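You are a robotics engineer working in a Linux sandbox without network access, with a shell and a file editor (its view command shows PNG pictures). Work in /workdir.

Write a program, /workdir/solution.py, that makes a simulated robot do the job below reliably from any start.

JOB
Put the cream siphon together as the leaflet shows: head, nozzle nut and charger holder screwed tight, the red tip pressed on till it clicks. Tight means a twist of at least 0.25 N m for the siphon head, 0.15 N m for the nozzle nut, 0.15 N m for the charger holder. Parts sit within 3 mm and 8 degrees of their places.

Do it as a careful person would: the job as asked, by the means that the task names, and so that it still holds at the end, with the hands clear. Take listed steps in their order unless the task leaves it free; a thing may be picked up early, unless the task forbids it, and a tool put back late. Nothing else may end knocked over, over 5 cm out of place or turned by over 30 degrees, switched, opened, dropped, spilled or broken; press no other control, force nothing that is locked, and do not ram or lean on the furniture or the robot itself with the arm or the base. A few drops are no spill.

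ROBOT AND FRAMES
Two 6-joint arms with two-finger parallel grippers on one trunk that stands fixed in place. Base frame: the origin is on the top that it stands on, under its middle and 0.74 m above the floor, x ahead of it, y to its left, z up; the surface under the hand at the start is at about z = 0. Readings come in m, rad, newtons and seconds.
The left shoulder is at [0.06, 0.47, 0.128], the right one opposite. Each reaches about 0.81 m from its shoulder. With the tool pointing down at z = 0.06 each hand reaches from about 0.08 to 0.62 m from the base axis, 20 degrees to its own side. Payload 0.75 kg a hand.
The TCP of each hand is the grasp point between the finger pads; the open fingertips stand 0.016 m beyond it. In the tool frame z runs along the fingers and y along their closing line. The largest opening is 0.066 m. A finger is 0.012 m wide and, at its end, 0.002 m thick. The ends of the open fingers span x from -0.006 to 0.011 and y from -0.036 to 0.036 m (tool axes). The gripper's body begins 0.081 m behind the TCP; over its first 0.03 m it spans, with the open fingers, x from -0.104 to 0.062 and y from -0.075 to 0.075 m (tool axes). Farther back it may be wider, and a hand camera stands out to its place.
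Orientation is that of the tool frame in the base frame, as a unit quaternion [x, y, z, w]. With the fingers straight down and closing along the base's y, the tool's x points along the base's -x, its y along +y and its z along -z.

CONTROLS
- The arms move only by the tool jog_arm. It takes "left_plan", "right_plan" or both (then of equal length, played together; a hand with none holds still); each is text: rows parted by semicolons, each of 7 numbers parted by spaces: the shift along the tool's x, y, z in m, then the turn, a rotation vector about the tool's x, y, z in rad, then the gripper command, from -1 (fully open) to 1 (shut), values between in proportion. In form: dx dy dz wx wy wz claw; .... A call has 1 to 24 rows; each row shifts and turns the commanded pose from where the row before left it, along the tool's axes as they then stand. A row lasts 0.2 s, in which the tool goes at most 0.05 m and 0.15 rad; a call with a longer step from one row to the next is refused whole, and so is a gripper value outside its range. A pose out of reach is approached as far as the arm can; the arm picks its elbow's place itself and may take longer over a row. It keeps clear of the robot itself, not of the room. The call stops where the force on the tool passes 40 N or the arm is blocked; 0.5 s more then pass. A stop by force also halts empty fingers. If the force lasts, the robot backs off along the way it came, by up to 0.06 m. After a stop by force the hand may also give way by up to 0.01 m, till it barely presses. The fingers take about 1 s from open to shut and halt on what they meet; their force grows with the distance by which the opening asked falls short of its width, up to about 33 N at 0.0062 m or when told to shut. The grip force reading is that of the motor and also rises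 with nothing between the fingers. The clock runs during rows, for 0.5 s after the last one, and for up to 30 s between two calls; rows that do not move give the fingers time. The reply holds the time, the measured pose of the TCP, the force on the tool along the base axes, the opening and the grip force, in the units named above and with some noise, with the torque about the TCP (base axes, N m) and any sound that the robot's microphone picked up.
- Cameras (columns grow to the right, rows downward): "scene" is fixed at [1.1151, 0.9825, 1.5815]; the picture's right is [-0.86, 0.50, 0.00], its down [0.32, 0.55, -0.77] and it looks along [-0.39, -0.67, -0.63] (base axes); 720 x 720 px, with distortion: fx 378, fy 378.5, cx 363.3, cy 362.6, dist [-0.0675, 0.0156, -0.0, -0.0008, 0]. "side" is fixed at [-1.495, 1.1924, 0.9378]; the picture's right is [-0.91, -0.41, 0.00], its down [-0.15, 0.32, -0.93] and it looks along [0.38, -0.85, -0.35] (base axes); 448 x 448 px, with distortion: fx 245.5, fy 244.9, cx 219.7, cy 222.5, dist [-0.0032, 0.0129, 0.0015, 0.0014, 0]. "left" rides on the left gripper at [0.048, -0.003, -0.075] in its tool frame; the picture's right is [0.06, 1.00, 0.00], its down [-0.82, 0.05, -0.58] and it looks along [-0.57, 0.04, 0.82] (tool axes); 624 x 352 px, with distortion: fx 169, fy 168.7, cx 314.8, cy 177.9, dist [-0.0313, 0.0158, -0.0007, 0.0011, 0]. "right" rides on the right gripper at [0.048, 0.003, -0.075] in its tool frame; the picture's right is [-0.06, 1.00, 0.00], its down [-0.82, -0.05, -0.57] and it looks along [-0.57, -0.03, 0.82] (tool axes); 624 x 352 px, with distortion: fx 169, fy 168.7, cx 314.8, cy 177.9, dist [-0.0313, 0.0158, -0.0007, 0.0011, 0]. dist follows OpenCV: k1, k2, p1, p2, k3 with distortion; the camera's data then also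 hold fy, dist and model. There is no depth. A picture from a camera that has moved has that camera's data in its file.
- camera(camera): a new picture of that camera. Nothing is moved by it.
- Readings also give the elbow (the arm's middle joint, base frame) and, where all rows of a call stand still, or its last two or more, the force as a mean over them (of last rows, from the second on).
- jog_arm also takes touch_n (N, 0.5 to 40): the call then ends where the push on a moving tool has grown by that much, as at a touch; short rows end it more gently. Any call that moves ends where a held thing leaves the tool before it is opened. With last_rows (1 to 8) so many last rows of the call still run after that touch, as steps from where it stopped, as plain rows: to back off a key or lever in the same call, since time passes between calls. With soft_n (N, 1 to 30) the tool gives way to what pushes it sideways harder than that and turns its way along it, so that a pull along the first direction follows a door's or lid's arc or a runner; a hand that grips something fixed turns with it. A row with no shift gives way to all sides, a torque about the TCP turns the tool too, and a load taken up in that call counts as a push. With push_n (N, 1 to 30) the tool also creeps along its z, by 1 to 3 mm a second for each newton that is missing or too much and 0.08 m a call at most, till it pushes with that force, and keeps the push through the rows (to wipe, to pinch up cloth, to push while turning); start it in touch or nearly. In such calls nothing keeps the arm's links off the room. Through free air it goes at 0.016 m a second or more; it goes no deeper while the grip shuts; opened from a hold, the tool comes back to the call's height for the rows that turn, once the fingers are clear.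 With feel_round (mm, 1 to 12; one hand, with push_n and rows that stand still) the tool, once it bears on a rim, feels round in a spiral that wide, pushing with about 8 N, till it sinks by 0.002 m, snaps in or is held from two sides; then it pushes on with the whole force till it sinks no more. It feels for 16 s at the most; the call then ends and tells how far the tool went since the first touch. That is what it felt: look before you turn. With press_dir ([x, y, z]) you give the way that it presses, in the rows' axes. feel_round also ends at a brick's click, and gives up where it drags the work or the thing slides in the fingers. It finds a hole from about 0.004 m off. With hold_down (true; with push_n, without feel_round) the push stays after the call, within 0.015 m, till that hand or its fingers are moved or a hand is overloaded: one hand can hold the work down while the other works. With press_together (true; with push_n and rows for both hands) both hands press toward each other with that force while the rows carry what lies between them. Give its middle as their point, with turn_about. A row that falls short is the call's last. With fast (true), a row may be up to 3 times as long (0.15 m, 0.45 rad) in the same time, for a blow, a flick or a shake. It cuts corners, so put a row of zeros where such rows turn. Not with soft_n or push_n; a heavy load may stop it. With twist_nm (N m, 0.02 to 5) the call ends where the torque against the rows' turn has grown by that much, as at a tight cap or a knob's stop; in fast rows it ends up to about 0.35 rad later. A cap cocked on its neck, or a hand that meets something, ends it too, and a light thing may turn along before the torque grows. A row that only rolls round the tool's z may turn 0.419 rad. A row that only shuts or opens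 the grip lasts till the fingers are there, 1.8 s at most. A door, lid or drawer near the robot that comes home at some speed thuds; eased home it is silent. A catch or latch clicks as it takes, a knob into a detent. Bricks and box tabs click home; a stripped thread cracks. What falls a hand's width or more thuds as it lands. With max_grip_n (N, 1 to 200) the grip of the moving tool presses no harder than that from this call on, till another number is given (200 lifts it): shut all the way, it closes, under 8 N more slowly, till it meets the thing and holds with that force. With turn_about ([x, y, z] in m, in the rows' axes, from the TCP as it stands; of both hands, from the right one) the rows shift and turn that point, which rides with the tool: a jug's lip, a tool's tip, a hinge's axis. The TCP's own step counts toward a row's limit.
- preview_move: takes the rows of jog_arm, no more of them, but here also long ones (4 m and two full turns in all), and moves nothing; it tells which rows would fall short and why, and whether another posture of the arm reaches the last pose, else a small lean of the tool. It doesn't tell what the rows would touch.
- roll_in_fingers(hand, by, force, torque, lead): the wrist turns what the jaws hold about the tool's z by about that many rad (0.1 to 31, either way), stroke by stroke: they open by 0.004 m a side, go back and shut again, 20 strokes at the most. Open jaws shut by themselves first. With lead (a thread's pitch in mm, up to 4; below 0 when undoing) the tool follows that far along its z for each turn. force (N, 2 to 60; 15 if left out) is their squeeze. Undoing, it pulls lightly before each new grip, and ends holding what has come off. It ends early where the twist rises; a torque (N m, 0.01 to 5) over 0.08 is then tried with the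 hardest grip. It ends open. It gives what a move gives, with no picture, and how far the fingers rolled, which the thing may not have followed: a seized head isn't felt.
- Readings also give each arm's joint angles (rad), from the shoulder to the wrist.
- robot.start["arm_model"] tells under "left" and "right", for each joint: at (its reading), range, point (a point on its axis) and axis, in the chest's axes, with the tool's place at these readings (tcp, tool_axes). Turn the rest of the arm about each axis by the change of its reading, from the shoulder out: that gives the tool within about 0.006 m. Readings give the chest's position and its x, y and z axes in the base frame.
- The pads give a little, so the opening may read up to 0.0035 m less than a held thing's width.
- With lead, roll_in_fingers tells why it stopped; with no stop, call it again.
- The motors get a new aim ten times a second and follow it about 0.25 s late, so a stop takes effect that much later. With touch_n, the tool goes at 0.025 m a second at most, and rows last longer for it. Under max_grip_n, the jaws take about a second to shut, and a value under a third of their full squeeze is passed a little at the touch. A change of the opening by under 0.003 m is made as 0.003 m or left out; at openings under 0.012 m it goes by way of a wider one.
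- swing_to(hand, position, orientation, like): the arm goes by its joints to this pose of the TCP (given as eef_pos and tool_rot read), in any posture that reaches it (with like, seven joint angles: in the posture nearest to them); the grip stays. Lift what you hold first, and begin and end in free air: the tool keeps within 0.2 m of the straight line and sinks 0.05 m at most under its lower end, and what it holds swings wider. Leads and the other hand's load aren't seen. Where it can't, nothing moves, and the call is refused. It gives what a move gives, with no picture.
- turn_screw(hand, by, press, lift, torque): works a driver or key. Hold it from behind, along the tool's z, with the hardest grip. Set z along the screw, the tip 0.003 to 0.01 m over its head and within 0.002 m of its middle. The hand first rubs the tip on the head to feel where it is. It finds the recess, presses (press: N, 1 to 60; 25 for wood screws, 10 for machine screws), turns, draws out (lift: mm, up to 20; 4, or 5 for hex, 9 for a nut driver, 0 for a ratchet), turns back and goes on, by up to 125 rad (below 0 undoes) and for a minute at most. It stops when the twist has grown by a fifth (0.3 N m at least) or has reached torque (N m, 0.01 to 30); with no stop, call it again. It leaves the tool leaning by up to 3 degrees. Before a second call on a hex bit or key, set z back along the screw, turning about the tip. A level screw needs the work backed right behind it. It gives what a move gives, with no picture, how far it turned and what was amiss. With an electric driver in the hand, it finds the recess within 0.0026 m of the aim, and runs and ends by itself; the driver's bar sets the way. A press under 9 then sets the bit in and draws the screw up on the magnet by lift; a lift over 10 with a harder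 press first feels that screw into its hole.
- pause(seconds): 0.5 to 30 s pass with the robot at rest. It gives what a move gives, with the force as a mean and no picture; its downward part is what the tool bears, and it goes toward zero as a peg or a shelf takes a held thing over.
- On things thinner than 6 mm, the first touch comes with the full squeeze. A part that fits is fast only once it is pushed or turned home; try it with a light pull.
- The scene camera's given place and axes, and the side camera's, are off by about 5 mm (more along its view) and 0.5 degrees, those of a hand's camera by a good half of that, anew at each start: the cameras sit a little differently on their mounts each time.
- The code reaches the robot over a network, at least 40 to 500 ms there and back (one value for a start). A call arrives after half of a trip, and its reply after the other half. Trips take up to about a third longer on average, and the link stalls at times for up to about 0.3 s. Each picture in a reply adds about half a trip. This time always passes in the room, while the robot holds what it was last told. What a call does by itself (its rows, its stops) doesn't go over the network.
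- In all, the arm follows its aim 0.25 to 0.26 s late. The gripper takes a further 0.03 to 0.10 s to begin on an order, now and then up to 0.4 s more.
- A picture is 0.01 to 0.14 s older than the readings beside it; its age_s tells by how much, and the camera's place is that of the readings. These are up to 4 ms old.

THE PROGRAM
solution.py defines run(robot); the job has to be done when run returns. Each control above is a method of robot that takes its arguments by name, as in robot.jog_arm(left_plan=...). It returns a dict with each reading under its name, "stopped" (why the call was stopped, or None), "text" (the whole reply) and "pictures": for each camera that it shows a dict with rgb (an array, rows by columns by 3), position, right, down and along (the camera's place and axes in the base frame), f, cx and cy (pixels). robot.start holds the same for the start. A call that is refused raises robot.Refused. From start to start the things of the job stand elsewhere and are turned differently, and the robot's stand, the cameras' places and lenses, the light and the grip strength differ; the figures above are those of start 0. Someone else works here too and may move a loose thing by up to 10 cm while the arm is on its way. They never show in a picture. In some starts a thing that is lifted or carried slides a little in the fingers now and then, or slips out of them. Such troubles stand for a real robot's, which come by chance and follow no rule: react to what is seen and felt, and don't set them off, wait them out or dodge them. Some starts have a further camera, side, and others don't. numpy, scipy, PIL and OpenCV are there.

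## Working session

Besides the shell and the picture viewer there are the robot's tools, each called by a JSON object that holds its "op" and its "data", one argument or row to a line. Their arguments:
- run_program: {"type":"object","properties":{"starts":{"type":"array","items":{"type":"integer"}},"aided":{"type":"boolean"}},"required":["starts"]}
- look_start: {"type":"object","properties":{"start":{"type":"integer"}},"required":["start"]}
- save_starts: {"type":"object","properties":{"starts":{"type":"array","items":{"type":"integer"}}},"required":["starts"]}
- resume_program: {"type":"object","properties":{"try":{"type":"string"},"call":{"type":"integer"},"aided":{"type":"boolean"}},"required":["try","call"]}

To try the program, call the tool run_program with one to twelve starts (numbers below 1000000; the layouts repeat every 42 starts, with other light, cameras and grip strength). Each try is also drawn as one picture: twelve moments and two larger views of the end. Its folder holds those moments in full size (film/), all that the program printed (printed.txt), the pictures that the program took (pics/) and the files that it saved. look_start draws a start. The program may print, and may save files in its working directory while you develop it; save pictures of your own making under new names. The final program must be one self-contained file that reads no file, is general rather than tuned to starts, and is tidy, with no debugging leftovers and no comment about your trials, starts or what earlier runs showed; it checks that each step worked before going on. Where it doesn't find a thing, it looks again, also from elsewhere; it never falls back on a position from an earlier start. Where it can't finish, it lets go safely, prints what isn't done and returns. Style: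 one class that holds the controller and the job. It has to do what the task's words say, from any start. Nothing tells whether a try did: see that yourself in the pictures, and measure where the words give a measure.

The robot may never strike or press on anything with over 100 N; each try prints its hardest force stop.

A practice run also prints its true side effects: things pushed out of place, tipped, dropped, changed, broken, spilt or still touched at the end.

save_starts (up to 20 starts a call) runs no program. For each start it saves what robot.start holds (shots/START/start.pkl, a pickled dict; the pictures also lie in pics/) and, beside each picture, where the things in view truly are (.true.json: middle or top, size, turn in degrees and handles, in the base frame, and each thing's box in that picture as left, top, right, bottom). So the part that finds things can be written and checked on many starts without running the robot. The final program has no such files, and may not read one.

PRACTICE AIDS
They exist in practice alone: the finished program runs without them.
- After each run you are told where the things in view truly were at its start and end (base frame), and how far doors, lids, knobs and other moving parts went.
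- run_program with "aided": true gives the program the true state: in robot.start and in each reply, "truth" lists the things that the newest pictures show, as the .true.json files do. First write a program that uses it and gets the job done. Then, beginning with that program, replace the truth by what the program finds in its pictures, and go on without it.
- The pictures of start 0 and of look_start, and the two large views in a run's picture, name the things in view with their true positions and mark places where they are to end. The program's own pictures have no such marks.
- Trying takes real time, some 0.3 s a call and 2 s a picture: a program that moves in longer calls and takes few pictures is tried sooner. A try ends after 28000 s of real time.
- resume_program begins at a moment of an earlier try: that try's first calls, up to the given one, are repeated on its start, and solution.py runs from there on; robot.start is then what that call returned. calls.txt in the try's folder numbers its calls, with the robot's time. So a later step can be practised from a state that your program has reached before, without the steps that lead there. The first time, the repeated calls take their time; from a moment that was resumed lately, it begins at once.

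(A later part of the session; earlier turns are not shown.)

```bash
cd /workdir && cat src/e_see.py
```

```text
    def take_stock(self):
        """Calibrates the arms, and finds the board, the parts and what stands round them."""
        views = self.survey()
        self.read_room(views, self.calibrate(views))

    def read_room(self, views, points):
        self.woods = {hand: np.median(np.vstack([table_colours(view) for view in views if view.hand == hand]), 0) for hand in self.arms}
        tints = votes(views, self.woods, SPOTS + BOARD * UP)
        self.board = board_pose(tints["board"])
        self.set_relief(np.zeros(MAP_X.shape))
        self.seek(LOOKS, views)
        for name, side in (("nest", 1), ("other nest", -1)):
            found = self.match(name, apply(self.board, side * NEST), views)
            self.places.update(found.parts if found else {})
        gap = np.median([lowest(name, place) - BOARD * (self.past_board(middle_of(name, place)) < 0) for name, place in self.places.items()] + [0])
        self.note("gap", gap)
        self.places = moved(self.places, pose(p=-gap * UP))
        for arm in self.arms.values():
            arm.errors[12:15] -= gap * UP
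        self.map_room(points - gap * UP, tints["green"] > 0.3)

    def best_views(self, views, point, count, things):
        """The nearest pictures in which nothing hides the point."""
        def cost(view):
            line = point + np.outer(np.linspace(0, 1, 60), view.camera[:3, 3] - point)
            return length(line[-1] - point) + sum(distance_to(name, place, line).min() < 0.005 for name, place in things.items())
        return sorted((view for view in views if in_sight(view, point[None], margin=8)[0]), key=cost)[:count]

    def match(self, name, spot, views):
        """The best fit of the part, in any way that it can rest, near a spot of the table."""
        things = {other: place for other, place in self.without(name).items() if distance_to(other, place, spot) < HEIGHT[other] + 0.03}
        views = self.best_views(views, spot + (BOARD + min(HEIGHT[name] / 2, 2 * RADIUS[name])) * UP, 7, things)
        edge = self.past_board(spot)
        outward = unit([self.past_board(spot + MM * e) - edge for e in np.eye(3)])
        guesses = []
        for R, height in attitudes(name) if views else ():
            reach = RADIUS[name] * abs(R[2, 2]) + HEIGHT[name] / 2 * abs(R[:, 2] @ outward)
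            by_edge = abs(edge) < reach + 0.008
            for slope in (0, min(0.45, 0.8 * BOARD / reach)) if by_edge and reach > 0.012 else (0,):
                axes = rotation(slope * np.cross(UP, outward)) @ R
                guess = pose(axes, spot + (height + BOARD * (0.5 if by_edge else edge < 0)) * UP - axes[:, 2] * HEIGHT[name] / 2)
                shift, score = search({name: guess}, views[:4], {}, 0.008 + 0.5 * RADIUS[name], 0.004 + 0.004 * by_edge)
                guesses.append((score, shifted(guess, shift)))
        guesses.sort(key=lambda guess: -guess[0])
        places = [place for _, place in guesses[:3]]
        places += [end_over_end(name, place) for place in places[:1] if abs(place[2, 2]) < 0.6]
        if name == "holder":
            places = [max(place, end_over_end(name, place), key=lambda way: bore_shows(way, views)) for place in places]
        fits = [fit([group({name: place}, 0.004, 0.06, 0.15)], views, things, 0.0004 if len(views) > 3 else 0.0012, (5, 3, 2))[0] for place in places]
        self.note("   match", name, spot, [(round(float(g.score), 2), round(float(g.parts[name][2, 2]), 1)) for g in fits])
        fits = [found for found in fits if not any(within(other, place, found.pivot, 0.002) for other, place in things.items())]
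        return max(fits, key=lambda found: found.score, default=None)

    def seek(self, names, views, near=None):
        """Finds loose parts in the pictures, if asked only near a point; returns those that were not found."""
        layers = cache(lambda z: votes(views, self.woods, SPOTS + z * MM * UP))
        missing = []
        for name in names:
            allowed = self.from_relief(SPOTS + 0.015 * UP) > 0.002
            allowed &= near is None or length((SPOTS - near)[..., :2]) < 0.16
            for other, place in self.without(name).items():
                allowed &= ~within(other, place, SPOTS + middle_of(other, place)[2] * UP, 0.003) | (place[2, 3] > 0.1)
            best = (-np.inf, None)
            for spot, strength in peaks(name, layers, allowed):
                found = self.match(name, spot, views)
                if found and found.score > FOUND and found.score + strength / 3 > best[0]:
                    best = (found.score + strength / 3, found)
                    if found.score > SURE:
                        break
            if best[1]:
                self.places[name] = best[1].parts[name]
                self.note("found", name, best[1].score, middle_of(name, self.places[name]), self.places[name][:3, 2])
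            else:
                missing.append(name)
        return missing

    def map_room(self, points, cloth):
        """Takes what stands higher than the board, and is no part, for an obstacle."""
        points = points[(points[:, 2] > 0.04) & (points[:, 2] < 0.3)]
        for name, place in self.places.items():
            points = points[distance_to(name, place, points) > 0.025]
        for hand in self.arms:
            (centres,), radii = self.balls(hand, self.rest_angles(hand))
            points = points[(length(points[:, None] - centres) - radii).min(1) > 0.03]
        points = points[(length(points[:, :2]) > 0.1) & (length(np.abs(points[:, :2]) - SHOULDER[:2]) > 0.15)]
        from_leaflet = self.leaflet(points)
        points = points[from_leaflet(points) > 0.025]
        heights = np.zeros(MAP_X.shape)
        heights[tuple(np.round((SPOTS[cloth] - MAP_CORNER) / CELL).astype(int).T[:2])] = 0.08
        for x, y, z in points[cKDTree(points).query_ball_point(points, 0.04, return_length=True) >= 3]:
            near = np.hypot(MAP_X - x, MAP_Y - y) < 0.02
            heights[near] = np.maximum(heights[near], z + 0.01)
        self.heights = ndimage.grey_closing(heights, 9)
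        self.set_relief(self.heights)
        self.field = np.minimum(self.field, np.float32(from_leaflet(MAP)))
        self.note("relief", len(points))

    def leaflet(self, points):
        """The distance from the leaflet, as a function of points. The leaflet is the steep sheet that most of the given points lie on."""
        points = points[points[:, 0] > 0.25]
        if len(points) < 10:
            return lambda spots: np.ones(spots.shape[:-1])
        a, b, c = points[self.random.integers(len(points), size=(3, 500))]
        normals = unit(np.cross(b - a, c - a))
        on = (np.abs(((points - a[:, None]) * normals[:, None]).sum(-1)) < 0.006) & (length(normals[:, :2]) > 0.7)[:, None]
        points = points[on[on.sum(1).argmax()]]
        points = points[length(points - np.median(points, 0)) < 0.35]
        middle = points.mean(0)
        front = np.linalg.svd(points - middle, full_matrices=False)[2][2]
        front, along = -np.sign(front[0]) * front, unit(np.cross(front, UP))
        ends = np.percentile(points @ along, (1, 99))
        half = np.ptp(ends) / 2 + np.clip(LEAFLET[0] - np.ptp(ends), 0.02, 0.08)
        self.note("leaflet", len(points), middle, front, along, ends, half)
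        return lambda spots: np.maximum(np.maximum((spots - middle) @ front, spots[..., 2] - LEAFLET[1]), np.abs(spots @ along - ends.mean()) - half)

    def vantage(self, hand, marks, near, heights, unlike=(), facing=(0, 0, 0), room=0.025):
        """Readings from which the hand's camera sees the marks, from about that near and from another side than before."""
        arm, n = self.arms[hand], 4000
        middle = marks.mean(0)
        rise, bearing = self.random.uniform(*heights, n), self.random.uniform(-np.pi, np.pi, n)
        away = np.column_stack([np.cos(rise) * np.cos(bearing), np.cos(rise) * np.sin(bearing), np.sin(rise)])
        far = near * self.random.uniform(1, 2.2, n)
        aside = self.random.uniform((-0.5, -0.55), (0.5, 0.45), (n, 2))
        cameras = frame(-away, np.cross(-away, UP)) @ turn(2, self.random.uniform(-np.pi, np.pi, n))
        cameras = cameras @ np.swapaxes(frame(np.column_stack([aside, np.ones(n)])), 1, 2)
        tools = pose(cameras, middle + away * far[:, None]) @ invert(true_mount(arm.errors, arm.mount))
        q, cost = self.reachable(hand, tools[:, None])
        q = q[:, 0]
        cost += 2.5 * np.log(far / near) + 0.3 * length(aside) - 3 * (away @ facing).clip(max=0.7)
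        for eye in unlike:
            cost += 2.0 * np.abs(away @ unit(eye - middle)) ** 4
        order = np.argsort(cost)[:np.isfinite(cost).sum()]
        for batch in np.array_split(order, len(order) // 40 + 1):
            for i in batch[self.clearance(hand, q[batch], sink=-0.02) > room] if len(batch) else ():
                view = self.view_from(hand, q=q[i])
                hidden = ~in_sight(view, marks, margin=6)
                for name, place in self.places.items():
                    if length(apply(invert(place), middle)[:2]) > RADIUS[name]:
                        line = middle + np.outer(np.linspace(0, 1, 40), view.camera[:3, 3] - middle)
                        hidden |= distance_to(name, place, line).min() < 0.008
                corners = not hidden.any() and self.plan(hand, q[i])
                if corners:
                    return corners
        return None

    def look_at(self, hand, marks, near, heights, unlike=(), facing=(0, 0, 0)):
        corners = self.vantage(hand, marks, near, heights, unlike, facing)
        if corners is None:
            return None
        self.travel(hand, corners[-1], corners)
        return self.look(hand)

    def look_round(self, name, place, count, near, heights=(0.55, 1.2), views=()):
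        """More pictures of a place where a part should be, each from another side."""
        views = list(views)
        marks = apply(place, [(0, 0, 0), (0, 0, HEIGHT[name])] + [(RADIUS[name] * np.cos(a), RADIUS[name] * np.sin(a), HEIGHT[name] / 2) for a in range(6)])
        hands = sorted(self.arms, key=lambda hand: -SIDE[hand] * place[1, 3])
        for _ in range(count):
            facing = -place[:3, 2] * (name == "holder" and not views and abs(place[2, 2]) < 0.6)
            for hand in hands:
                view = self.look_at(hand, marks, near, heights, [view.camera[:3, 3] for view in views], facing)
                if view:
                    views.append(view)
                    break
        return views

    def locate(self, name):
        """Finds the exact place of a part on the table; seeks it round about, then on the whole table, if it is no longer there."""
        for needed in (SURE - 0.05, FOUND + 0.03, FOUND):
            if name in self.places:
                place = self.places[name]
                spot = middle_of(name, place) * (1, 1, 0)
                views = self.look_round(name, place, 2, 0.1 + HEIGHT[name] / 2)
                found = self.match(name, spot, views)
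                if found and found.score > needed:
                    self.places.update(found.parts)
                    return
                if not self.seek([name], self.look_round(name, place, 3, 0.22, views=views[1:]), spot):
                    continue
                del self.places[name]
            self.seek([name], self.survey())
        raise self.Trouble(f"the {name} is nowhere to be seen")

    # ------------------------------------------------------------ the siphon so far

    def stand(self, place):
        """Takes the bottle to stand upright at this place, with its parts on it. Its x axis counts as that of the head."""
        heading = np.arctan2(place[1, 0], place[0, 0])
        self.places["bottle"] = pose(turn(2, heading), middle_of("bottle", place) - HEIGHT["bottle"] / 2 * UP)
        for name, height in list(self.built.items())[1:]:
            self.places[name] = self.seat(name, height)

    def seat(self, name, height=None):
        """The frame on the part's axis at this height on its base, or at the mouth that it goes into or over."""
        seat = SEATS[name]
        return self.places[seat.base] @ pose(p=seat.axis + (height or seat.mouth) * UP)

    def refit_built(self, views, spins=(0.0,), **lead):
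        """Fits all that is put together as one thing, also when turned by these angles."""
        parts, foot = {name: self.places[name] for name in self.built}, self.places["bottle"][:3, 3]
        shift = search(parts, views, {}, 0.01)[0]
        starts = [parts] + [moved(parts, shifted(about(foot, spin * UP), shift)) for spin in spins]
        found, = best_of([fit([group(start, (0.003, 0.003, 0.001), 0.0, 0.08 * ("head" in parts))], views, slack=0.001 * (len(views) > 1))
                          for start in starts], **lead)
        self.note("refit built", found.score, (found.parts["bottle"] - self.places["bottle"])[:3, 3] * 1000, rotvec((found.parts["bottle"] @ invert(self.places["bottle"]))[:3, :3])[2])
        if found.score < FOUND:
            raise self.Trouble("the bottle is not where it stood")
        self.stand(found.parts["bottle"])

    def find_siphon(self):
        """Finds where the bottle stands, and how its head is turned."""
        spins = np.arange(20 if "head" in self.built else 1) * np.pi / 10
        for lost in ("bottle" not in self.places, True):
            if lost:
                self.locate("bottle")
            self.stand(self.places["bottle"])
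            with suppress(self.Trouble):
                self.refit_built(self.look_round("bottle", self.places["bottle"], 2, 0.19, (0.5, 0.9)), spins)
                if "head" in self.built:
                    self.refit_built(self.look_round("head", self.places["head"], 2, 0.12, (0.5, 1.0)), spins, lead=0.0)
                return
        raise self.Trouble("the bottle is not seen standing")

    def fit_with_top(self, name, places, views, shift, tilt, lead, **pivot):
        """Fits a part together with the top of the siphon; the first picture's hand sets the frame.

        The part is expected at the first of the places, within about that shift and tilt; any other fit must be better by the lead.
        Returns its place, the share of its outline that lies on edges, and whether it has its own colour there."""
        below = {other: self.places[other] for other in self.built if other != name}
        top = {other: place for other, place in below.items() if other not in ("bottle", "gasket") or "head" not in below}
        base = next(iter(top))

        def fitted(place, top, views, tilt=tilt):
            groups = [group({name: place}, shift, tilt, 0.06 * (name == "head"), **pivot), group(top, 0.002, 0.0, 0.02 * ("head" in top))]
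            part, fixed = fit(groups, views, below, 0.003 * (np.arange(len(views)) > 0))
            part.tint = tint_share(name, part.parts[name], part.views, self.woods, {**below, **fixed.parts})
            return groups

        shown = sought(top, views[:1], {name: places[0]}, 0.008)
        agreed = views[:1] + [nudged(view, -search(shown, [view], {name: places[0]}, 0.012, 0.008)[0]) for view in views[1:]]
        first = best_of([fitted(places[0], top, views), fitted(places[0], shown, agreed)])
        shown, agreed = first[1].parts, first[1].views
        starts = [sought({name: place}, agreed, {**below, **shown}, 0.008, 0.008)[name] for place in places]
        expected = best_of([first, fitted(starts[0], shown, agreed)])
        part, fixed = best_of([expected] + [fitted(start, shown, agreed, 0.05) for start in [*starts, *places]], lead)
        self.note("fit", name, part.score, (middle_of(name, part.parts[name]) - middle_of(name, places[0])) * 1000, "top", fixed.score, (fixed.parts[base] - top[base])[:3, 3] * 1000, "eye", (fixed.views[-1].camera - views[-1].camera)[:3, 3] * 1000, "tint", part.tint, "other" * (part is not expected[0]))
        self.note_fit(part.score, fixed.views, part.tint)
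        if fixed.score < FOUND - 0.05:
            raise self.Trouble("the bottle is not where it stood")
        self.stand(fixed.parts[base] @ invert(top[base]) @ self.places["bottle"])
        return part.parts[name], part.score, part.tint > 0.3

    def inspect(self, name, views=None):
        """Looks whether the part is on its seat, and books it as built or not. Tells how far it is from home."""
        seat = SEATS[name]
        guess = self.seat(name, self.built.get(name, seat.loose))
        views = views or self.look_round(name, guess, 2, 0.09 + HEIGHT[name] / 2, (0.2, 0.7))
        guesses = [guess, shifted(guess, 0.004 * UP), self.seat(name, seat.mouth - 0.001)]
        if name == "head":
            guesses = pose(frame(UP, self.places.get(name, guess)[:3, 0]) @ turn(2, np.arange(20) * np.pi / 10), guess[:3, 3])
        if name == "gasket":
            guesses += [guesses[1] @ slanted(toward, share, 0.0) for toward in turn(2, np.arange(8) * np.pi / 4)[:, 0] for share in (0.7, 1.8)]
        place, score, tinted = self.fit_with_top(name, guesses, views, (0.001, 0.001, 0.003), 0.02, 0.03)
        off = apply(invert(self.seat(name, seat.home)), middle_of(name, place)) - HEIGHT[name] / 2 * UP
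        askew = np.arccos(min(place[2, 2], 1.0))
        self.note("inspect", name, score, off * 1000, askew)
        sits = length(off[:2]) < 0.0028 and askew < min(0.16, 0.0024 / RADIUS[name])
        sits &= -0.0035 < off[2] < seat.loose - seat.home + (0.0075 if name in DRIVES else 0.0022)
        if tinted and score > FOUND + 0.04 and (sits or name in self.driven):
            self.built[name] = float(np.clip(seat.home + off[2], seat.home, seat.loose + 0.003 * (name == "tip")))
            self.stand(pose(frame(UP, (place if name == "head" else self.places["bottle"])[:3, 0]), self.places["bottle"][:3, 3]))
            return off[2] if sits else np.inf
        self.built.pop(name, None)
        if tinted and score > SURE - 0.03 and off[2] > -0.0035:
            self.places[name] = place
        elif self.on_siphon(name):
            del self.places[name]
        return np.inf

    def on_siphon(self, name):
        return name in self.places and self.places[name][2, 3] > 0.11
```

```bash
cd /workdir && cat src/c_fit.py src/c_seek.py; sed -n 95,103p src/b_parts.py; cat harness.py dev_solution.py build.sh st.sh seg.sh ed.py
```

```text
# ---------------------------------------------------------------- fitting outlines to pictures


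def unhidden(view, points, screens):
    """Which points the picture shows, past the hands and the screens (name: place)."""
    seen = in_sight(view, points)
    for name, place in screens.items():
        for body in SHAPES[name]:
            back = invert(place @ body.place)
            seen[seen] = ~behind_solid(body, apply(back, view.camera[:3, 3]), apply(back, points[seen]))
    return seen


def visible_outline(view, parts, screens, spacing=2.0):
    """The outline points of the parts (name: place) that the picture can show; the screens only hide."""
    eye, pieces = view.camera[:3, 3], []
    for name, place in parts.items():
        stride = max(1, round(spacing * length(middle_of(name, place) - eye) / view.lens.focal[0] / SAMPLE))
        for body in SHAPES[name]:
            M = place @ body.place
            points, tangents, normals, weights, contour = outline(body, apply(invert(M), eye), stride)
            pieces.append((apply(M, points), tangents @ M[:3, :3].T, normals @ M[:3, :3].T, weights, contour, np.full(len(points), name)))
    columns = [np.concatenate(column) for column in zip(*pieces)]
    seen = unhidden(view, columns[0], {**screens, **parts})
    return [column[seen] for column in columns]


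def edges_near(view, parts, screens, reach):
    """For each outline point the picture's edges across it, within reach pixels: their offsets and strengths."""
    points, tangents, normals, weights, contour, names = visible_outline(view, parts, screens)
    if len(points) < 4:
        return None
    pixels = project(view.lens, view.camera, points)
    slopes = np.stack([project(view.lens, view.camera, points + 1e-5 * e) - pixels for e in np.eye(3)], -1) / 1e-5
    along = unit((slopes @ tangents[..., None])[..., 0])
    across = along[:, ::-1] * (-1, 1)
    across *= np.where((across * (slopes @ normals[..., None])[..., 0]).sum(1) < 0, -1, 1)[:, None]
    steps = np.arange(-2 * reach - 3, 2 * reach + 4) / 2
    line = pixels[:, None] + across[:, None] * steps[:, None]
    colours = sum(sample(view.smooth, line + k * along[:, None]) for k in (-1.0, 0.0, 1.0)) / 3
    change = ndimage.convolve1d(length(colours[:, 2:] - colours[:, :-2]), [0.25, 0.5, 0.25], 1)
    before, here, after = change[:, 1:-3], change[:, 2:-2], change[:, 3:-1]
    peak = (here >= before) & (here > after)
    offsets = steps[3:-3] + peak * 0.25 * (after - before) / np.maximum(2 * here - before - after, 1e-6)
    strengths = peak * here ** 2 / (here ** 2 + 5.0 ** 2)
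    best = np.argsort(-strengths, 1)[:, :reach + 1]
    return Record(points=points, pixels=pixels, across=across, weights=weights, names=names, contour=contour, slopes=(across[:, None] @ slopes)[:, 0],
                  offsets=np.take_along_axis(offsets, best, 1), strengths=np.take_along_axis(strengths, best, 1))


def agreement(offsets, strengths, shift, width):
    return strengths * np.exp(-0.5 * ((offsets - shift[..., None]) / width) ** 2)


def group(parts, shift, tilt=0.0, spin=0.0, pivot=None):
    """Parts that move as one, with the spread of their place: shift (m), tilt and spin about the vertical (rad)."""
    name, place = next(iter(parts.items()))
    spread = np.r_[np.broadcast_to(shift, 3), tilt, tilt, spin] + 1e-6
    return Record(parts=dict(parts), spread=spread, pivot=middle_of(name, place) if pivot is None else np.array(pivot), score=0.0, tint=0.0)


def fit(groups, views, screens=(), slack=0.0004, reaches=(6, 3, 2)):
    """Moves the groups till their outlines lie on the pictures' edges. Each camera may be off by its slack."""
    slack = np.broadcast_to(slack, len(views))
    spread = np.concatenate([g.spread for g in groups] + [np.repeat(slack + 1e-6, 3)])
    total = np.zeros(len(spread))
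    screens = dict(screens)
    for reach in reaches:
        everything = {**screens, **{name: place for g in groups for name, place in g.parts.items()}}
        found, blocks, owners = [], [], []
        for i, g in enumerate(groups):
            g.score, g.views = 0.0, views
            for j, view in enumerate(views):
                edges = edges_near(view, g.parts, everything, reach)
                if edges:
                    block = np.zeros((len(edges.points), len(spread)))
                    block[:, 6 * i:6 * i + 6] = np.hstack([edges.slopes, np.cross(edges.points - g.pivot, edges.slopes)])
                    block[:, 6 * len(groups) + 3 * j:][:, :3] = -edges.slopes
                    found.append(edges)
                    blocks.append(block)
                    owners.append(np.full(len(block), i))
        if not found:
            return groups
        J, owner = np.vstack(blocks), np.concatenate(owners)
        offsets, strengths, weights = (np.concatenate([getattr(e, key) for e in found]) for key in ("offsets", "strengths", "weights"))
        change = np.zeros(len(spread))
        for width in np.geomspace(0.5 * reach, max(0.5, 0.2 * reach), 10):
            shares = agreement(offsets, strengths, J @ change, width)
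            shares *= (0.4 * weights / width ** 2 / (shares.sum(1) + 0.15))[:, None]
            information = J.T @ (J * shares.sum(1)[:, None]) + np.diag(spread ** -2)
            change = np.linalg.solve(information, J.T @ (shares * offsets).sum(1) - total / spread ** 2)
        total += change
        met = agreement(offsets, strengths, J @ change, 0.7).max(1)
        views = [nudged(view, shift) for view, shift in zip(views, change[6 * len(groups):].reshape(-1, 3))]
        for i, g in enumerate(groups):
            shift, R = change[6 * i:6 * i + 3], rotation(change[6 * i + 3:6 * i + 6])
            g.parts, g.pivot, g.views = moved(g.parts, pose(R, g.pivot + shift - R @ g.pivot)), g.pivot + shift, views
            g.score = (met * weights)[owner == i].sum() / (weights[owner == i].sum() + 5)
    return groups


def nudged(view, shift):
    """The view with its hand taken to be that much elsewhere."""
    (to_tool, hulls), other = view.hands
    return Record(**{**vars(view), "camera": shifted(view.camera, shift), "hands": [(to_tool @ pose(p=-shift), hulls), other]})


def best_of(fits, lead=0.025):
    """The best of several fits of the same groups; the first, unless another is better by the lead."""
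    return max(fits, key=lambda groups: sum(g.score + 0.3 * g.tint for g in groups) + lead * (groups is fits[0]))


def edge_maps(view):
    """For eight directions, how plainly an edge runs across that direction at each pixel."""
    if "edges" not in view.maps:
        gx, gy = (cv2.Sobel(view.smooth, cv2.CV_32F, *order, scale=0.125) for order in ((1, 0), (0, 1)))
        xx, xy, yy = (gx * gx).sum(2), (gx * gy).sum(2), (gy * gy).sum(2)
        doubled = np.arange(8)[:, None, None] * np.pi / 4
        maps = ((xx - yy) * np.cos(doubled) + 2 * xy * np.sin(doubled)) / (xx + yy + 4.0 ** 2)
        view.maps["edges"] = np.float16([cv2.GaussianBlur(np.float32(np.maximum(m, 0) ** 2 + 0.5 * np.minimum(m, 0)), (0, 0), 0.7) for m in maps])
    return view.maps["edges"]


def sweep(view, points, tangents, weights, reach):
    """How well an outline meets the picture's edges when shifted by up to reach pixels each way."""
    total = np.zeros((2 * reach + 1, 2 * reach + 1), np.float32)
    pixels = project(view.lens, view.camera, points)
    along = project(view.lens, view.camera, points + 1e-4 * tangents) - pixels
    directions = np.round(np.arctan2(along[:, 0], -along[:, 1]) * 8 / np.pi).astype(int) % 8
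    maps = np.pad(edge_maps(view), ((0, 0), (reach, reach), (reach, reach)))
    for (x, y), direction, weight in zip(np.round(pixels).astype(int), directions, weights):
        total += np.float32(weight) * maps[direction, y:y + 2 * reach + 1, x:x + 2 * reach + 1]
    return total / (weights.sum() + 10)


def search(parts, views, screens, span, rise=0.004):
    """The shift, within the span and the rise, that best lays the parts' outlines on the pictures' edges; and its score."""
    shifts = np.stack(np.meshgrid(*(np.arange(-round(r / MM), round(r / MM) + 1) * MM for r in (span, span, rise))), -1).reshape(-1, 3)
    scores = -0.03 * ((shifts / (span, span, rise + 1e-6)) ** 2).sum(1)
    for view in views:
        points, tangents, _, weights, _, _ = visible_outline(view, parts, screens, 2.5)
        if len(points):
            moves = project(view.lens, view.camera, points.mean(0) + shifts) - project(view.lens, view.camera, points.mean(0))
            reach = int(min(np.abs(moves).max(), 80)) + 2
            spread = cv2.dilate(sweep(view, points, tangents, weights, reach), np.ones((2 + (len(views) > 1),) * 2))
            scores += ndimage.map_coordinates(spread, (moves + reach).T[::-1], order=1) / len(views)
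    return shifts[scores.argmax()], scores.max()


def sought(parts, views, screens, span, rise=0.004):
    return moved(parts, pose(p=search(parts, views, screens, span, rise)[0]))


# ---------------------------------------------------------------- seeking parts on the table

SPOT = 0.003  # the map of the table in which parts are sought
SPOTS = np.stack(np.meshgrid(np.arange(-0.09, 0.66, SPOT), np.arange(-0.6, 0.6, SPOT), [0.0], indexing="ij"), -1)[:, :, 0]
TINTS = ("blue", "yellow", "red", "pink", "black", "steel", "busy", "green", "board")
# The patches that each part makes: tint, size, and the heights over the table at which to look (mm).
LOOKS = {"tip": [("red", 7, (8, 19))], "gasket": [("blue", 16, (8, 19))], "holder": [("black", 12, (13, 24))],
         "bottle": [("busy", 18, (142,)), ("black", 18, (13,))], "head": [("steel", 18, (32, 44))],
         "piston": [("yellow", 4, (8, 13, 24, 32))], "charger": [("pink", 6, (8, 19, 44))], "nut": [("steel", 8, (13, 24))]}


def ramp(values, none, full):
    return np.clip((values - none) / (full - none), 0, 1)


def table_colours(view):
    """The logarithms of the colours that the picture shows on the middle of the table."""
    points = SPOTS[60:180:6, 80:320:6].reshape(-1, 3)
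    return np.log(sample(view.smooth, project(view.lens, view.camera, points)) + 5)[in_sight(view, points)]


def tint_maps(view, wood):
    """How much each pixel has of each tint, judged against the colour of the wood; last, whether it is free of the hands."""
    if "tints" not in view.maps:
        colours = np.log(view.smooth + 5) - np.float32(wood)
        red, yellow = colours[..., 0] - colours[..., 1], colours[..., 1] - colours[..., 2]
        light = colours.mean(2) - float(np.median(np.r_[(table_colours(view) - wood).mean(1), 0]))
        gx, gy = (cv2.Sobel(light, cv2.CV_32F, *order, scale=0.125) for order in ((1, 0), (0, 1)))
        xx, xy, yy = (cv2.GaussianBlur(m, (0, 0), 2.0) for m in (gx * gx, gx * gy, gy * gy))
        busy = ramp(np.sqrt(np.abs(xx + yy - np.hypot(xx - yy, 2 * xy)) / 2), 0.012, 0.05)
        grid = np.dstack(np.meshgrid(*(np.arange(2.5, size, 6) for size in view.lens.size)))
        free = in_sight(view, apply(view.camera, 0.6 * rays_of(view.lens, grid)), 4).reshape(grid.shape[:2])
        view.maps["tints"] = np.uint8(255 * np.dstack([
            ramp(red + yellow, -0.5, -0.75) * ramp(light, 0.3, 0.1), ramp(yellow, 0.16, 0.3) * ramp(np.abs(red), 0.3, 0.2), ramp(red, 0.3, 0.45),
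            ramp(red - yellow, 0.15, 0.23) * ramp(red, 0.33, 0.25), ramp(light, -0.2, -0.5) * ramp(np.abs(red + 0.1), 0.3, 0.2),
            (ramp(red + yellow, -0.18, -0.36) + busy) / 2, busy, ramp(red - yellow, -0.2, -0.35) * ramp(red, -0.15, -0.3),
            ramp(yellow, -0.2, 0.2) * ramp(red, -0.2, 0), cv2.resize(np.float32(free), tuple(view.lens.size)) > 0.99]))
    return view.maps["tints"]


def votes(views, woods, points):
    """For a sheet of points, the mean of each tint over the pictures that show them."""
    total = 0
    for view in views:
        pixels = np.round(project(view.lens, view.camera, points)).clip(0, view.lens.size - 1).astype(int)
        tints = np.float32(tint_maps(view, woods[view.hand])[pixels[..., 1], pixels[..., 0]]) / 255
        inside = ((pixels > 0) & (pixels < view.lens.size - 1)).all(-1)
        total = total + tints * np.float32(tints[..., -1] * inside * 0.3 / length(points - view.camera[:3, 3]).clip(0.25))[..., None]
    return dict(zip(TINTS + ("weight",), np.moveaxis(np.dstack([total[..., :-1] / (total[..., -1:] + 0.6), total[..., -1]]), -1, 0)))


def patches(shares, size):
    """How plainly a patch of this size (m) stands out from all round it."""
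    smooth = ndimage.gaussian_filter(shares, 0.7 * size / SPOT)
    return smooth - ndimage.grey_opening(smooth, 2 * int(2.2 * size / SPOT + 2) + 1)


def board_pose(shares):
    """The place of the rectangle whose inside differs most from its outside, just by its edge."""
    best = (-np.inf,)
    middle = (np.array(shares.shape[::-1]) - 1) / 2
    for angle in np.radians(np.arange(0, 180, 1.0)):
        size = max(shares.shape)
        R = turn(2, -angle)[:2, :2]
        warp = np.column_stack([R, middle - R @ (size / 2, size / 2)])
        turned = cv2.warpAffine(shares, warp, (size, size), flags=cv2.WARP_INVERSE_MAP | cv2.INTER_LINEAR, borderMode=cv2.BORDER_REPLICATE)
        sizes = [2 * np.round(BOARD_SIZE[::-1] / SPOT / 2 - 0.5).astype(int) + 1 + grow for grow in (-8, 0, 8)]
        sums = np.diff([cv2.boxFilter(turned, -1, tuple(box), normalize=False) for box in sizes], axis=0)
        inner, outer = sums / np.diff(np.prod(sizes, 1))[:, None, None]
        _, contrast, _, spot = cv2.minMaxLoc(inner - outer)
        best = max(best, (contrast, angle, *(warp @ (*spot, 1))[::-1]))
    return pose(turn(2, best[1]), SPOTS[0, 0] + SPOT * np.array([*best[2:], 0]))


def peaks(name, layers, allowed):
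    """The spots that look most like the part, best first, with how much they do."""
    likeness = np.mean([np.max([patches(layers(z)[tint], size * MM) for z in heights], 0) for tint, size, heights in LOOKS[name]], 0) * allowed
    for _ in range(8):
        top = np.unravel_index(likeness.argmax(), likeness.shape)
        strength = likeness[top]
        if strength < 0.08:
            return
        around = length(SPOTS - SPOTS[top])
        labels = ndimage.label((likeness > 0.6 * strength) & (around < max(0.03, min(HEIGHT[name], 0.06))))[0]
        patch = labels == labels[top]
        yield np.average(SPOTS[patch], 0, likeness[patch]), strength
        likeness[ndimage.binary_dilation(patch, iterations=3)] = 0


def attitudes(name):
    """The ways in which the part can rest on something level: its axes, and the height of its middle."""
    headings, half = np.arange(16) * np.pi / 8, HEIGHT[name] / 2
    ways = [(turn(2, heading), half) for heading in (headings if name == "head" else [0])]
    if name in ("gasket", "piston", "holder"):
        ways.append((turn(0, np.pi), half))
    if name in ("piston", "nut", "charger", "holder", "tip"):
        ways += [(turn(2, heading) @ turn(1, np.pi / 2), RADIUS[name]) for heading in headings]
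    return ways


def lowest(name, place):
    rings = SHAPES[name][0].rings
    return place[2, 3] + (rings[:, 1] * place[2, 2] - rings[:, 0] * length(place[2, :2])).min()


def tint_share(name, place, views, woods, screens):
    """How much of the part's surface, as far as the pictures show it, has the part's tint. Steel may mirror any."""
    tint = LOOKS[name][0][0]
    if tint == "steel":
        return 1.0
    r, z = SHAPES[name][0].walls[:, :2, None].transpose(1, 0, 2)
    angles = np.arange(24) * np.pi / 12
    points = apply(place, np.dstack([r * np.cos(angles), r * np.sin(angles), z + 0 * angles]).reshape(-1, 3))
    shares = [0.0]
    for view in views:
        x, y = np.round(project(view.lens, view.camera, points[unhidden(view, points, {**screens, name: place})])).astype(int).T
        shares += list(tint_maps(view, woods[view.hand])[y, x, TINTS.index(tint)] / 255)
    return np.mean(shares)


def bore_shows(place, views):
    """How plainly the pictures show a dark bore in the holder's first end; negative where they show that end shut."""
    evidence = 0.0
    disc = apply(place, [(0, 0, 0)] + [(0.005 * np.cos(a), 0.005 * np.sin(a), 0) for a in range(6)])
    wall = apply(place, np.outer(np.linspace(0.015, 0.06, 7), UP))
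    for view in views:
        toward = view.camera[:3, 3] - disc[0]
        facing = -unit(toward) @ place[:3, 2]
        side = wall + RADIUS["holder"] * unit(toward - place[:3, 2] * (toward @ place[:3, 2]))
        side = side[in_sight(view, side)]
        if facing > 0.3 and len(side) > 1 and in_sight(view, disc).all():
            end, flank = (np.median(sample(view.smooth, project(view.lens, view.camera, points))) + 3 for points in (disc, side))
            evidence += (ramp(end / flank, 0.85, 0.5) * 2 - 1) * ramp(facing / length(toward), 1.0, 5.0)
    return evidence


    "nut": [solid([(7.5, 0, 1), (10.7, 0, 0.3), (11.5, 0.8, 0), (11.5, 17.5, 0.4), (10.8, 21.4, 0.7), (4.7, 21.4, 0.3), (4.7, 33, 0.7),
                   (3.3, 33, 1), (3.3, 18, 0), (7.5, 18, 0)])],
    "charger": [solid([(0, 0, 0), (4.2, 0, 1), (4.2, 11, 0.3), (6.9, 14.8, 0), (8.8, 20, 0), (8.8, 56, 0), (7.7, 60.3, 0),
                       (4.5, 64, 0.3), (0, 64, 0)])],
    "holder": [solid([(10, 0, 0.6), (12.6, 0, 0.15), (13.3, 0.7, 0), (13.3, 65.5, 0), (10.5, 72, 0.1), (0, 72, 0), (0, 69, 0), (10, 69, 0)])],
    "tip": [solid([(4.7, 0, 1), (7.7, 0, 0.7), (7.7, 16, 0), (9.1, 25.7, 0), (7.9, 32.8, 0), (5.5, 37.6, 0.5), (4.5, 37.6, 1)])],
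    "nest": [solid([(4.5, 0, 0), (16, 0, 0.5), (16, 14, 0.7), (4.5, 14, 1)])],
}
SHAPES["other nest"] = SHAPES["nest"]
"""development harness: logging, checkpoints, truth"""
import os; os.environ.setdefault('OMP_NUM_THREADS','1'); os.environ.setdefault('OPENBLAS_NUM_THREADS','1')
import pickle, time, traceback, copy
from siphon import *
import siphon
cv2.setNumThreads(1)
np.set_printoptions(precision=4,suppress=True,linewidth=200)
NAMES={'siphon bottle':'bottle','head gasket':'gasket','valve piston':'piston','gas charger':'charger','siphon head':'head','nozzle nut':'nut','charger holder':'holder','tulip tip':'tip'}
def fmt(w):
    if isinstance(w,(float,np.floating)): return '%.4g'%w
    return str(w)
def light(view):
    return Record(**{k:v for k,v in vars(view).items() if k not in ('smooth','tints','edges','maps')})
def load_view(path):
    v=pickle.load(open(path,'rb')); return revive(v)
def revive(v):
    if hasattr(siphon,'develop'): siphon.develop(v)
    else: v.smooth=cv2.GaussianBlur(255*(np.float32(v.rgb)/255)**0.75,(0,0),0.6)
    v.maps={}
    return v
def truth_place(t):
    """rough pose from the practice truth"""
    n=NAMES[t['name']]; c=np.array(t['centre']); tilt=np.radians(t['tilt']); yaw=np.radians(t['yaw'])
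    if t['tilt']<45:
        R=turn(2,yaw+np.pi)
        if n=='head': c=c-R[:,0]*0.010
    else: R=frame([np.cos(yaw),np.sin(yaw),0],UP)
    return pose(R,c-R[:,2]*HEIGHT[n]/2-[0.002,0,0])
class Dev(SiphonJob):
    def __init__(s,robot,resume=None):
        if resume:
            s.__dict__.update(pickle.load(open(resume,'rb'))); s.robot=robot
            for a in s.arms.values(): a.strained=True
        else:
            s.ncall=0; s.truth={t['name']:t for t in robot.start.get('truth',[])}; s.tag=''; s.now=0
            super().__init__(robot)
        s.out=open('log.txt','w'); s.calls=[]; s.t0=time.time(); os.makedirs('views',exist_ok=True)
    def note(s,*w):
        s.out.write('[%d %.0fs cpu%.0f] '%(s.ncall,s.now,time.process_time())+' '.join(fmt(x) for x in w)+'\n'); s.out.flush()
    def call(s,name,**k):
        aims={h:a.aim.copy() for h,a in s.arms.items()}
        s.ncall+=1
        r=super().call(name,**k)
        s.now=r.get('time',s.now); s.reply=r if name!='camera' else getattr(s,'reply',None)
        for t in r.get('truth',[]) or []: s.truth[t['name']]=t
        s.calls.append((s.ncall,name,k,{a:b for a,b in r.items() if a!='pictures'},aims,{h:(a.q.copy(),a.play.copy()) for h,a in s.arms.items()}))
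        if r.get('stopped'): s.note('STOPPED',name,r['stopped'][:250])
        for line in r.get('text','').split('\n'):
            if any(w in line.lower() for w in ('sound','click','heard','thud','crack')): s.note('SOUND',line)
        return r
    def look(s,hand):
        v=super().look(hand); v.n=s.ncall; v.tag=s.tag; v.truth=copy.deepcopy(s.truth); v.places=dict(s.places); v.held={a.load.name:s.tool(h)@a.load.place for h,a in s.arms.items() if a.load}
        pickle.dump(light(v),open('views/%04d.pkl'%s.ncall,'wb')); return v
    def checkpoint(s,name):
        d={k:v for k,v in s.__dict__.items() if k not in ('robot','out','calls','t0','last_views')}
        pickle.dump(d,open('cp_%s.pkl'%name,'wb')); s.note('CHECKPOINT',name,s.ncall); s.save()
    def save(s): pickle.dump(s.calls,open('calls.pkl','wb'))
    def guarded(s,f):
        try: f()
        except Exception: s.note(traceback.format_exc()); print(traceback.format_exc()[-600:])
        finally: s.save(); s.note('END wall',time.time()-s.t0)
def board_from_truth(j):
    t=j.truth['siphon parts board']; j.board=pose(turn(2,np.radians(t['yaw'])),[t['centre'][0]-0.002,t['centre'][1],0])
def fit_from_truth(j,name,U):
    tn=[a for a,b in NAMES.items() if b==name][0]; t=U[-1].truth[tn]; P=truth_place(t); c=middle_of(name,P)
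    if name=='head': P=shifted(P,[0,0,t['foot_top_z'][0]-P[2,3]])
    lying=abs(P[2,2])<0.5; best=None
    for a in (np.arange(16)*np.pi/8 if lying else [0]):
        if lying: R=frame([np.cos(a),np.sin(a),0],UP); P=pose(R,c-R[:,2]*HEIGHT[name]/2)
        P=shifted(P,search({name:P},U,{},0.014)[0])
        g,=fit([group({name:P},0.004,0.05,0.2 if lying or name=='head' else 0)],U,slack=0.0004)
        if best is None or g.score>best.score: best=g
    return best,c
def tr(j,name):
    t=j.truth.get([a for a,b in NAMES.items() if b==name][0]); return t and (name,t['centre'],t['yaw'],t['tilt'],t['foot_top_z'])
class Job(Dev):
    def achieve(s,name):
        s.tag=name; s.step=name; s.checkpoint('before_'+name); done=super().achieve(name)
        s.note('DONE' if done else 'FAILED',name,*( [tr(s,n) for n in {'bottle',name}] if s.truth else [])); return done
    def clear_hands(s):
        import sys
        if sys.exc_info()[0] is not None: return      # a slip in the code: stop here
        super().clear_hands()
    def inspect(s,name,views=None):
        r=super().inspect(name,views)
        if s.truth: s.note('   truth',tr(s,name),tr(s,'bottle'))
        return r
    def hold_and_hover(s,name,roll):
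        s.checkpoint('on_'+name); super().hold_and_hover(name,roll)
    def go_on(s):
        steps=['bottle',*SEATS]; steps=steps[steps.index(s.step):]
        while steps and s.achieve(steps[0]): steps.pop(0)
        print('left',steps)
import sys; sys.path.insert(0,'/workdir')
from harness import *
def run(robot):
    j=Job(robot); j.tag='survey'; j.guarded(j.run)
#!/bin/bash
cd /workdir; cat src/[a-z]_*.py > siphon.py; python -c "import siphon"
#!/bin/bash
# st.sh run : short status of each try
for d in $(ls -d runs/$1_start* | sort -V); do echo "== $d $(grep -h 'DONE\|FAILED' $d/log.txt | awk '{printf "%s:%s%s ", $5, $2, ($4=="FAILED"?"(FAILED)":"")}') $(grep END $d/log.txt)"; grep -h "TROUBLE\|Error\|SOUND" $d/log.txt | cut -c1-150 | head -${2:-12}; done
#!/bin/bash
# seg.sh run from to [width]: log lines between two call numbers
awk -v a=$2 -v b=$3 '{n=substr($1,2)+0} n>=a && n<=b' runs/$1/log.txt | grep -v "${SKIP:-settle}" | sed -E 's/ cpu[0-9]+\]/]/; s/([0-9]\.[0-9]{2})[0-9]{2}([] ])/\1\2/g; s/  +/ /g' | cut -c1-${4:-190}
def sub(path, old, new, count=1):
    s=open(path).read(); assert old in s, (path, old[:60]); open(path,'w').write(s.replace(old,new,count))
def between(path, a, b, new):
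    s=open(path).read(); i=s.index(a); k=s.index(b,i) if b else len(s); open(path,'w').write(s[:i]+new+s[k:])
```

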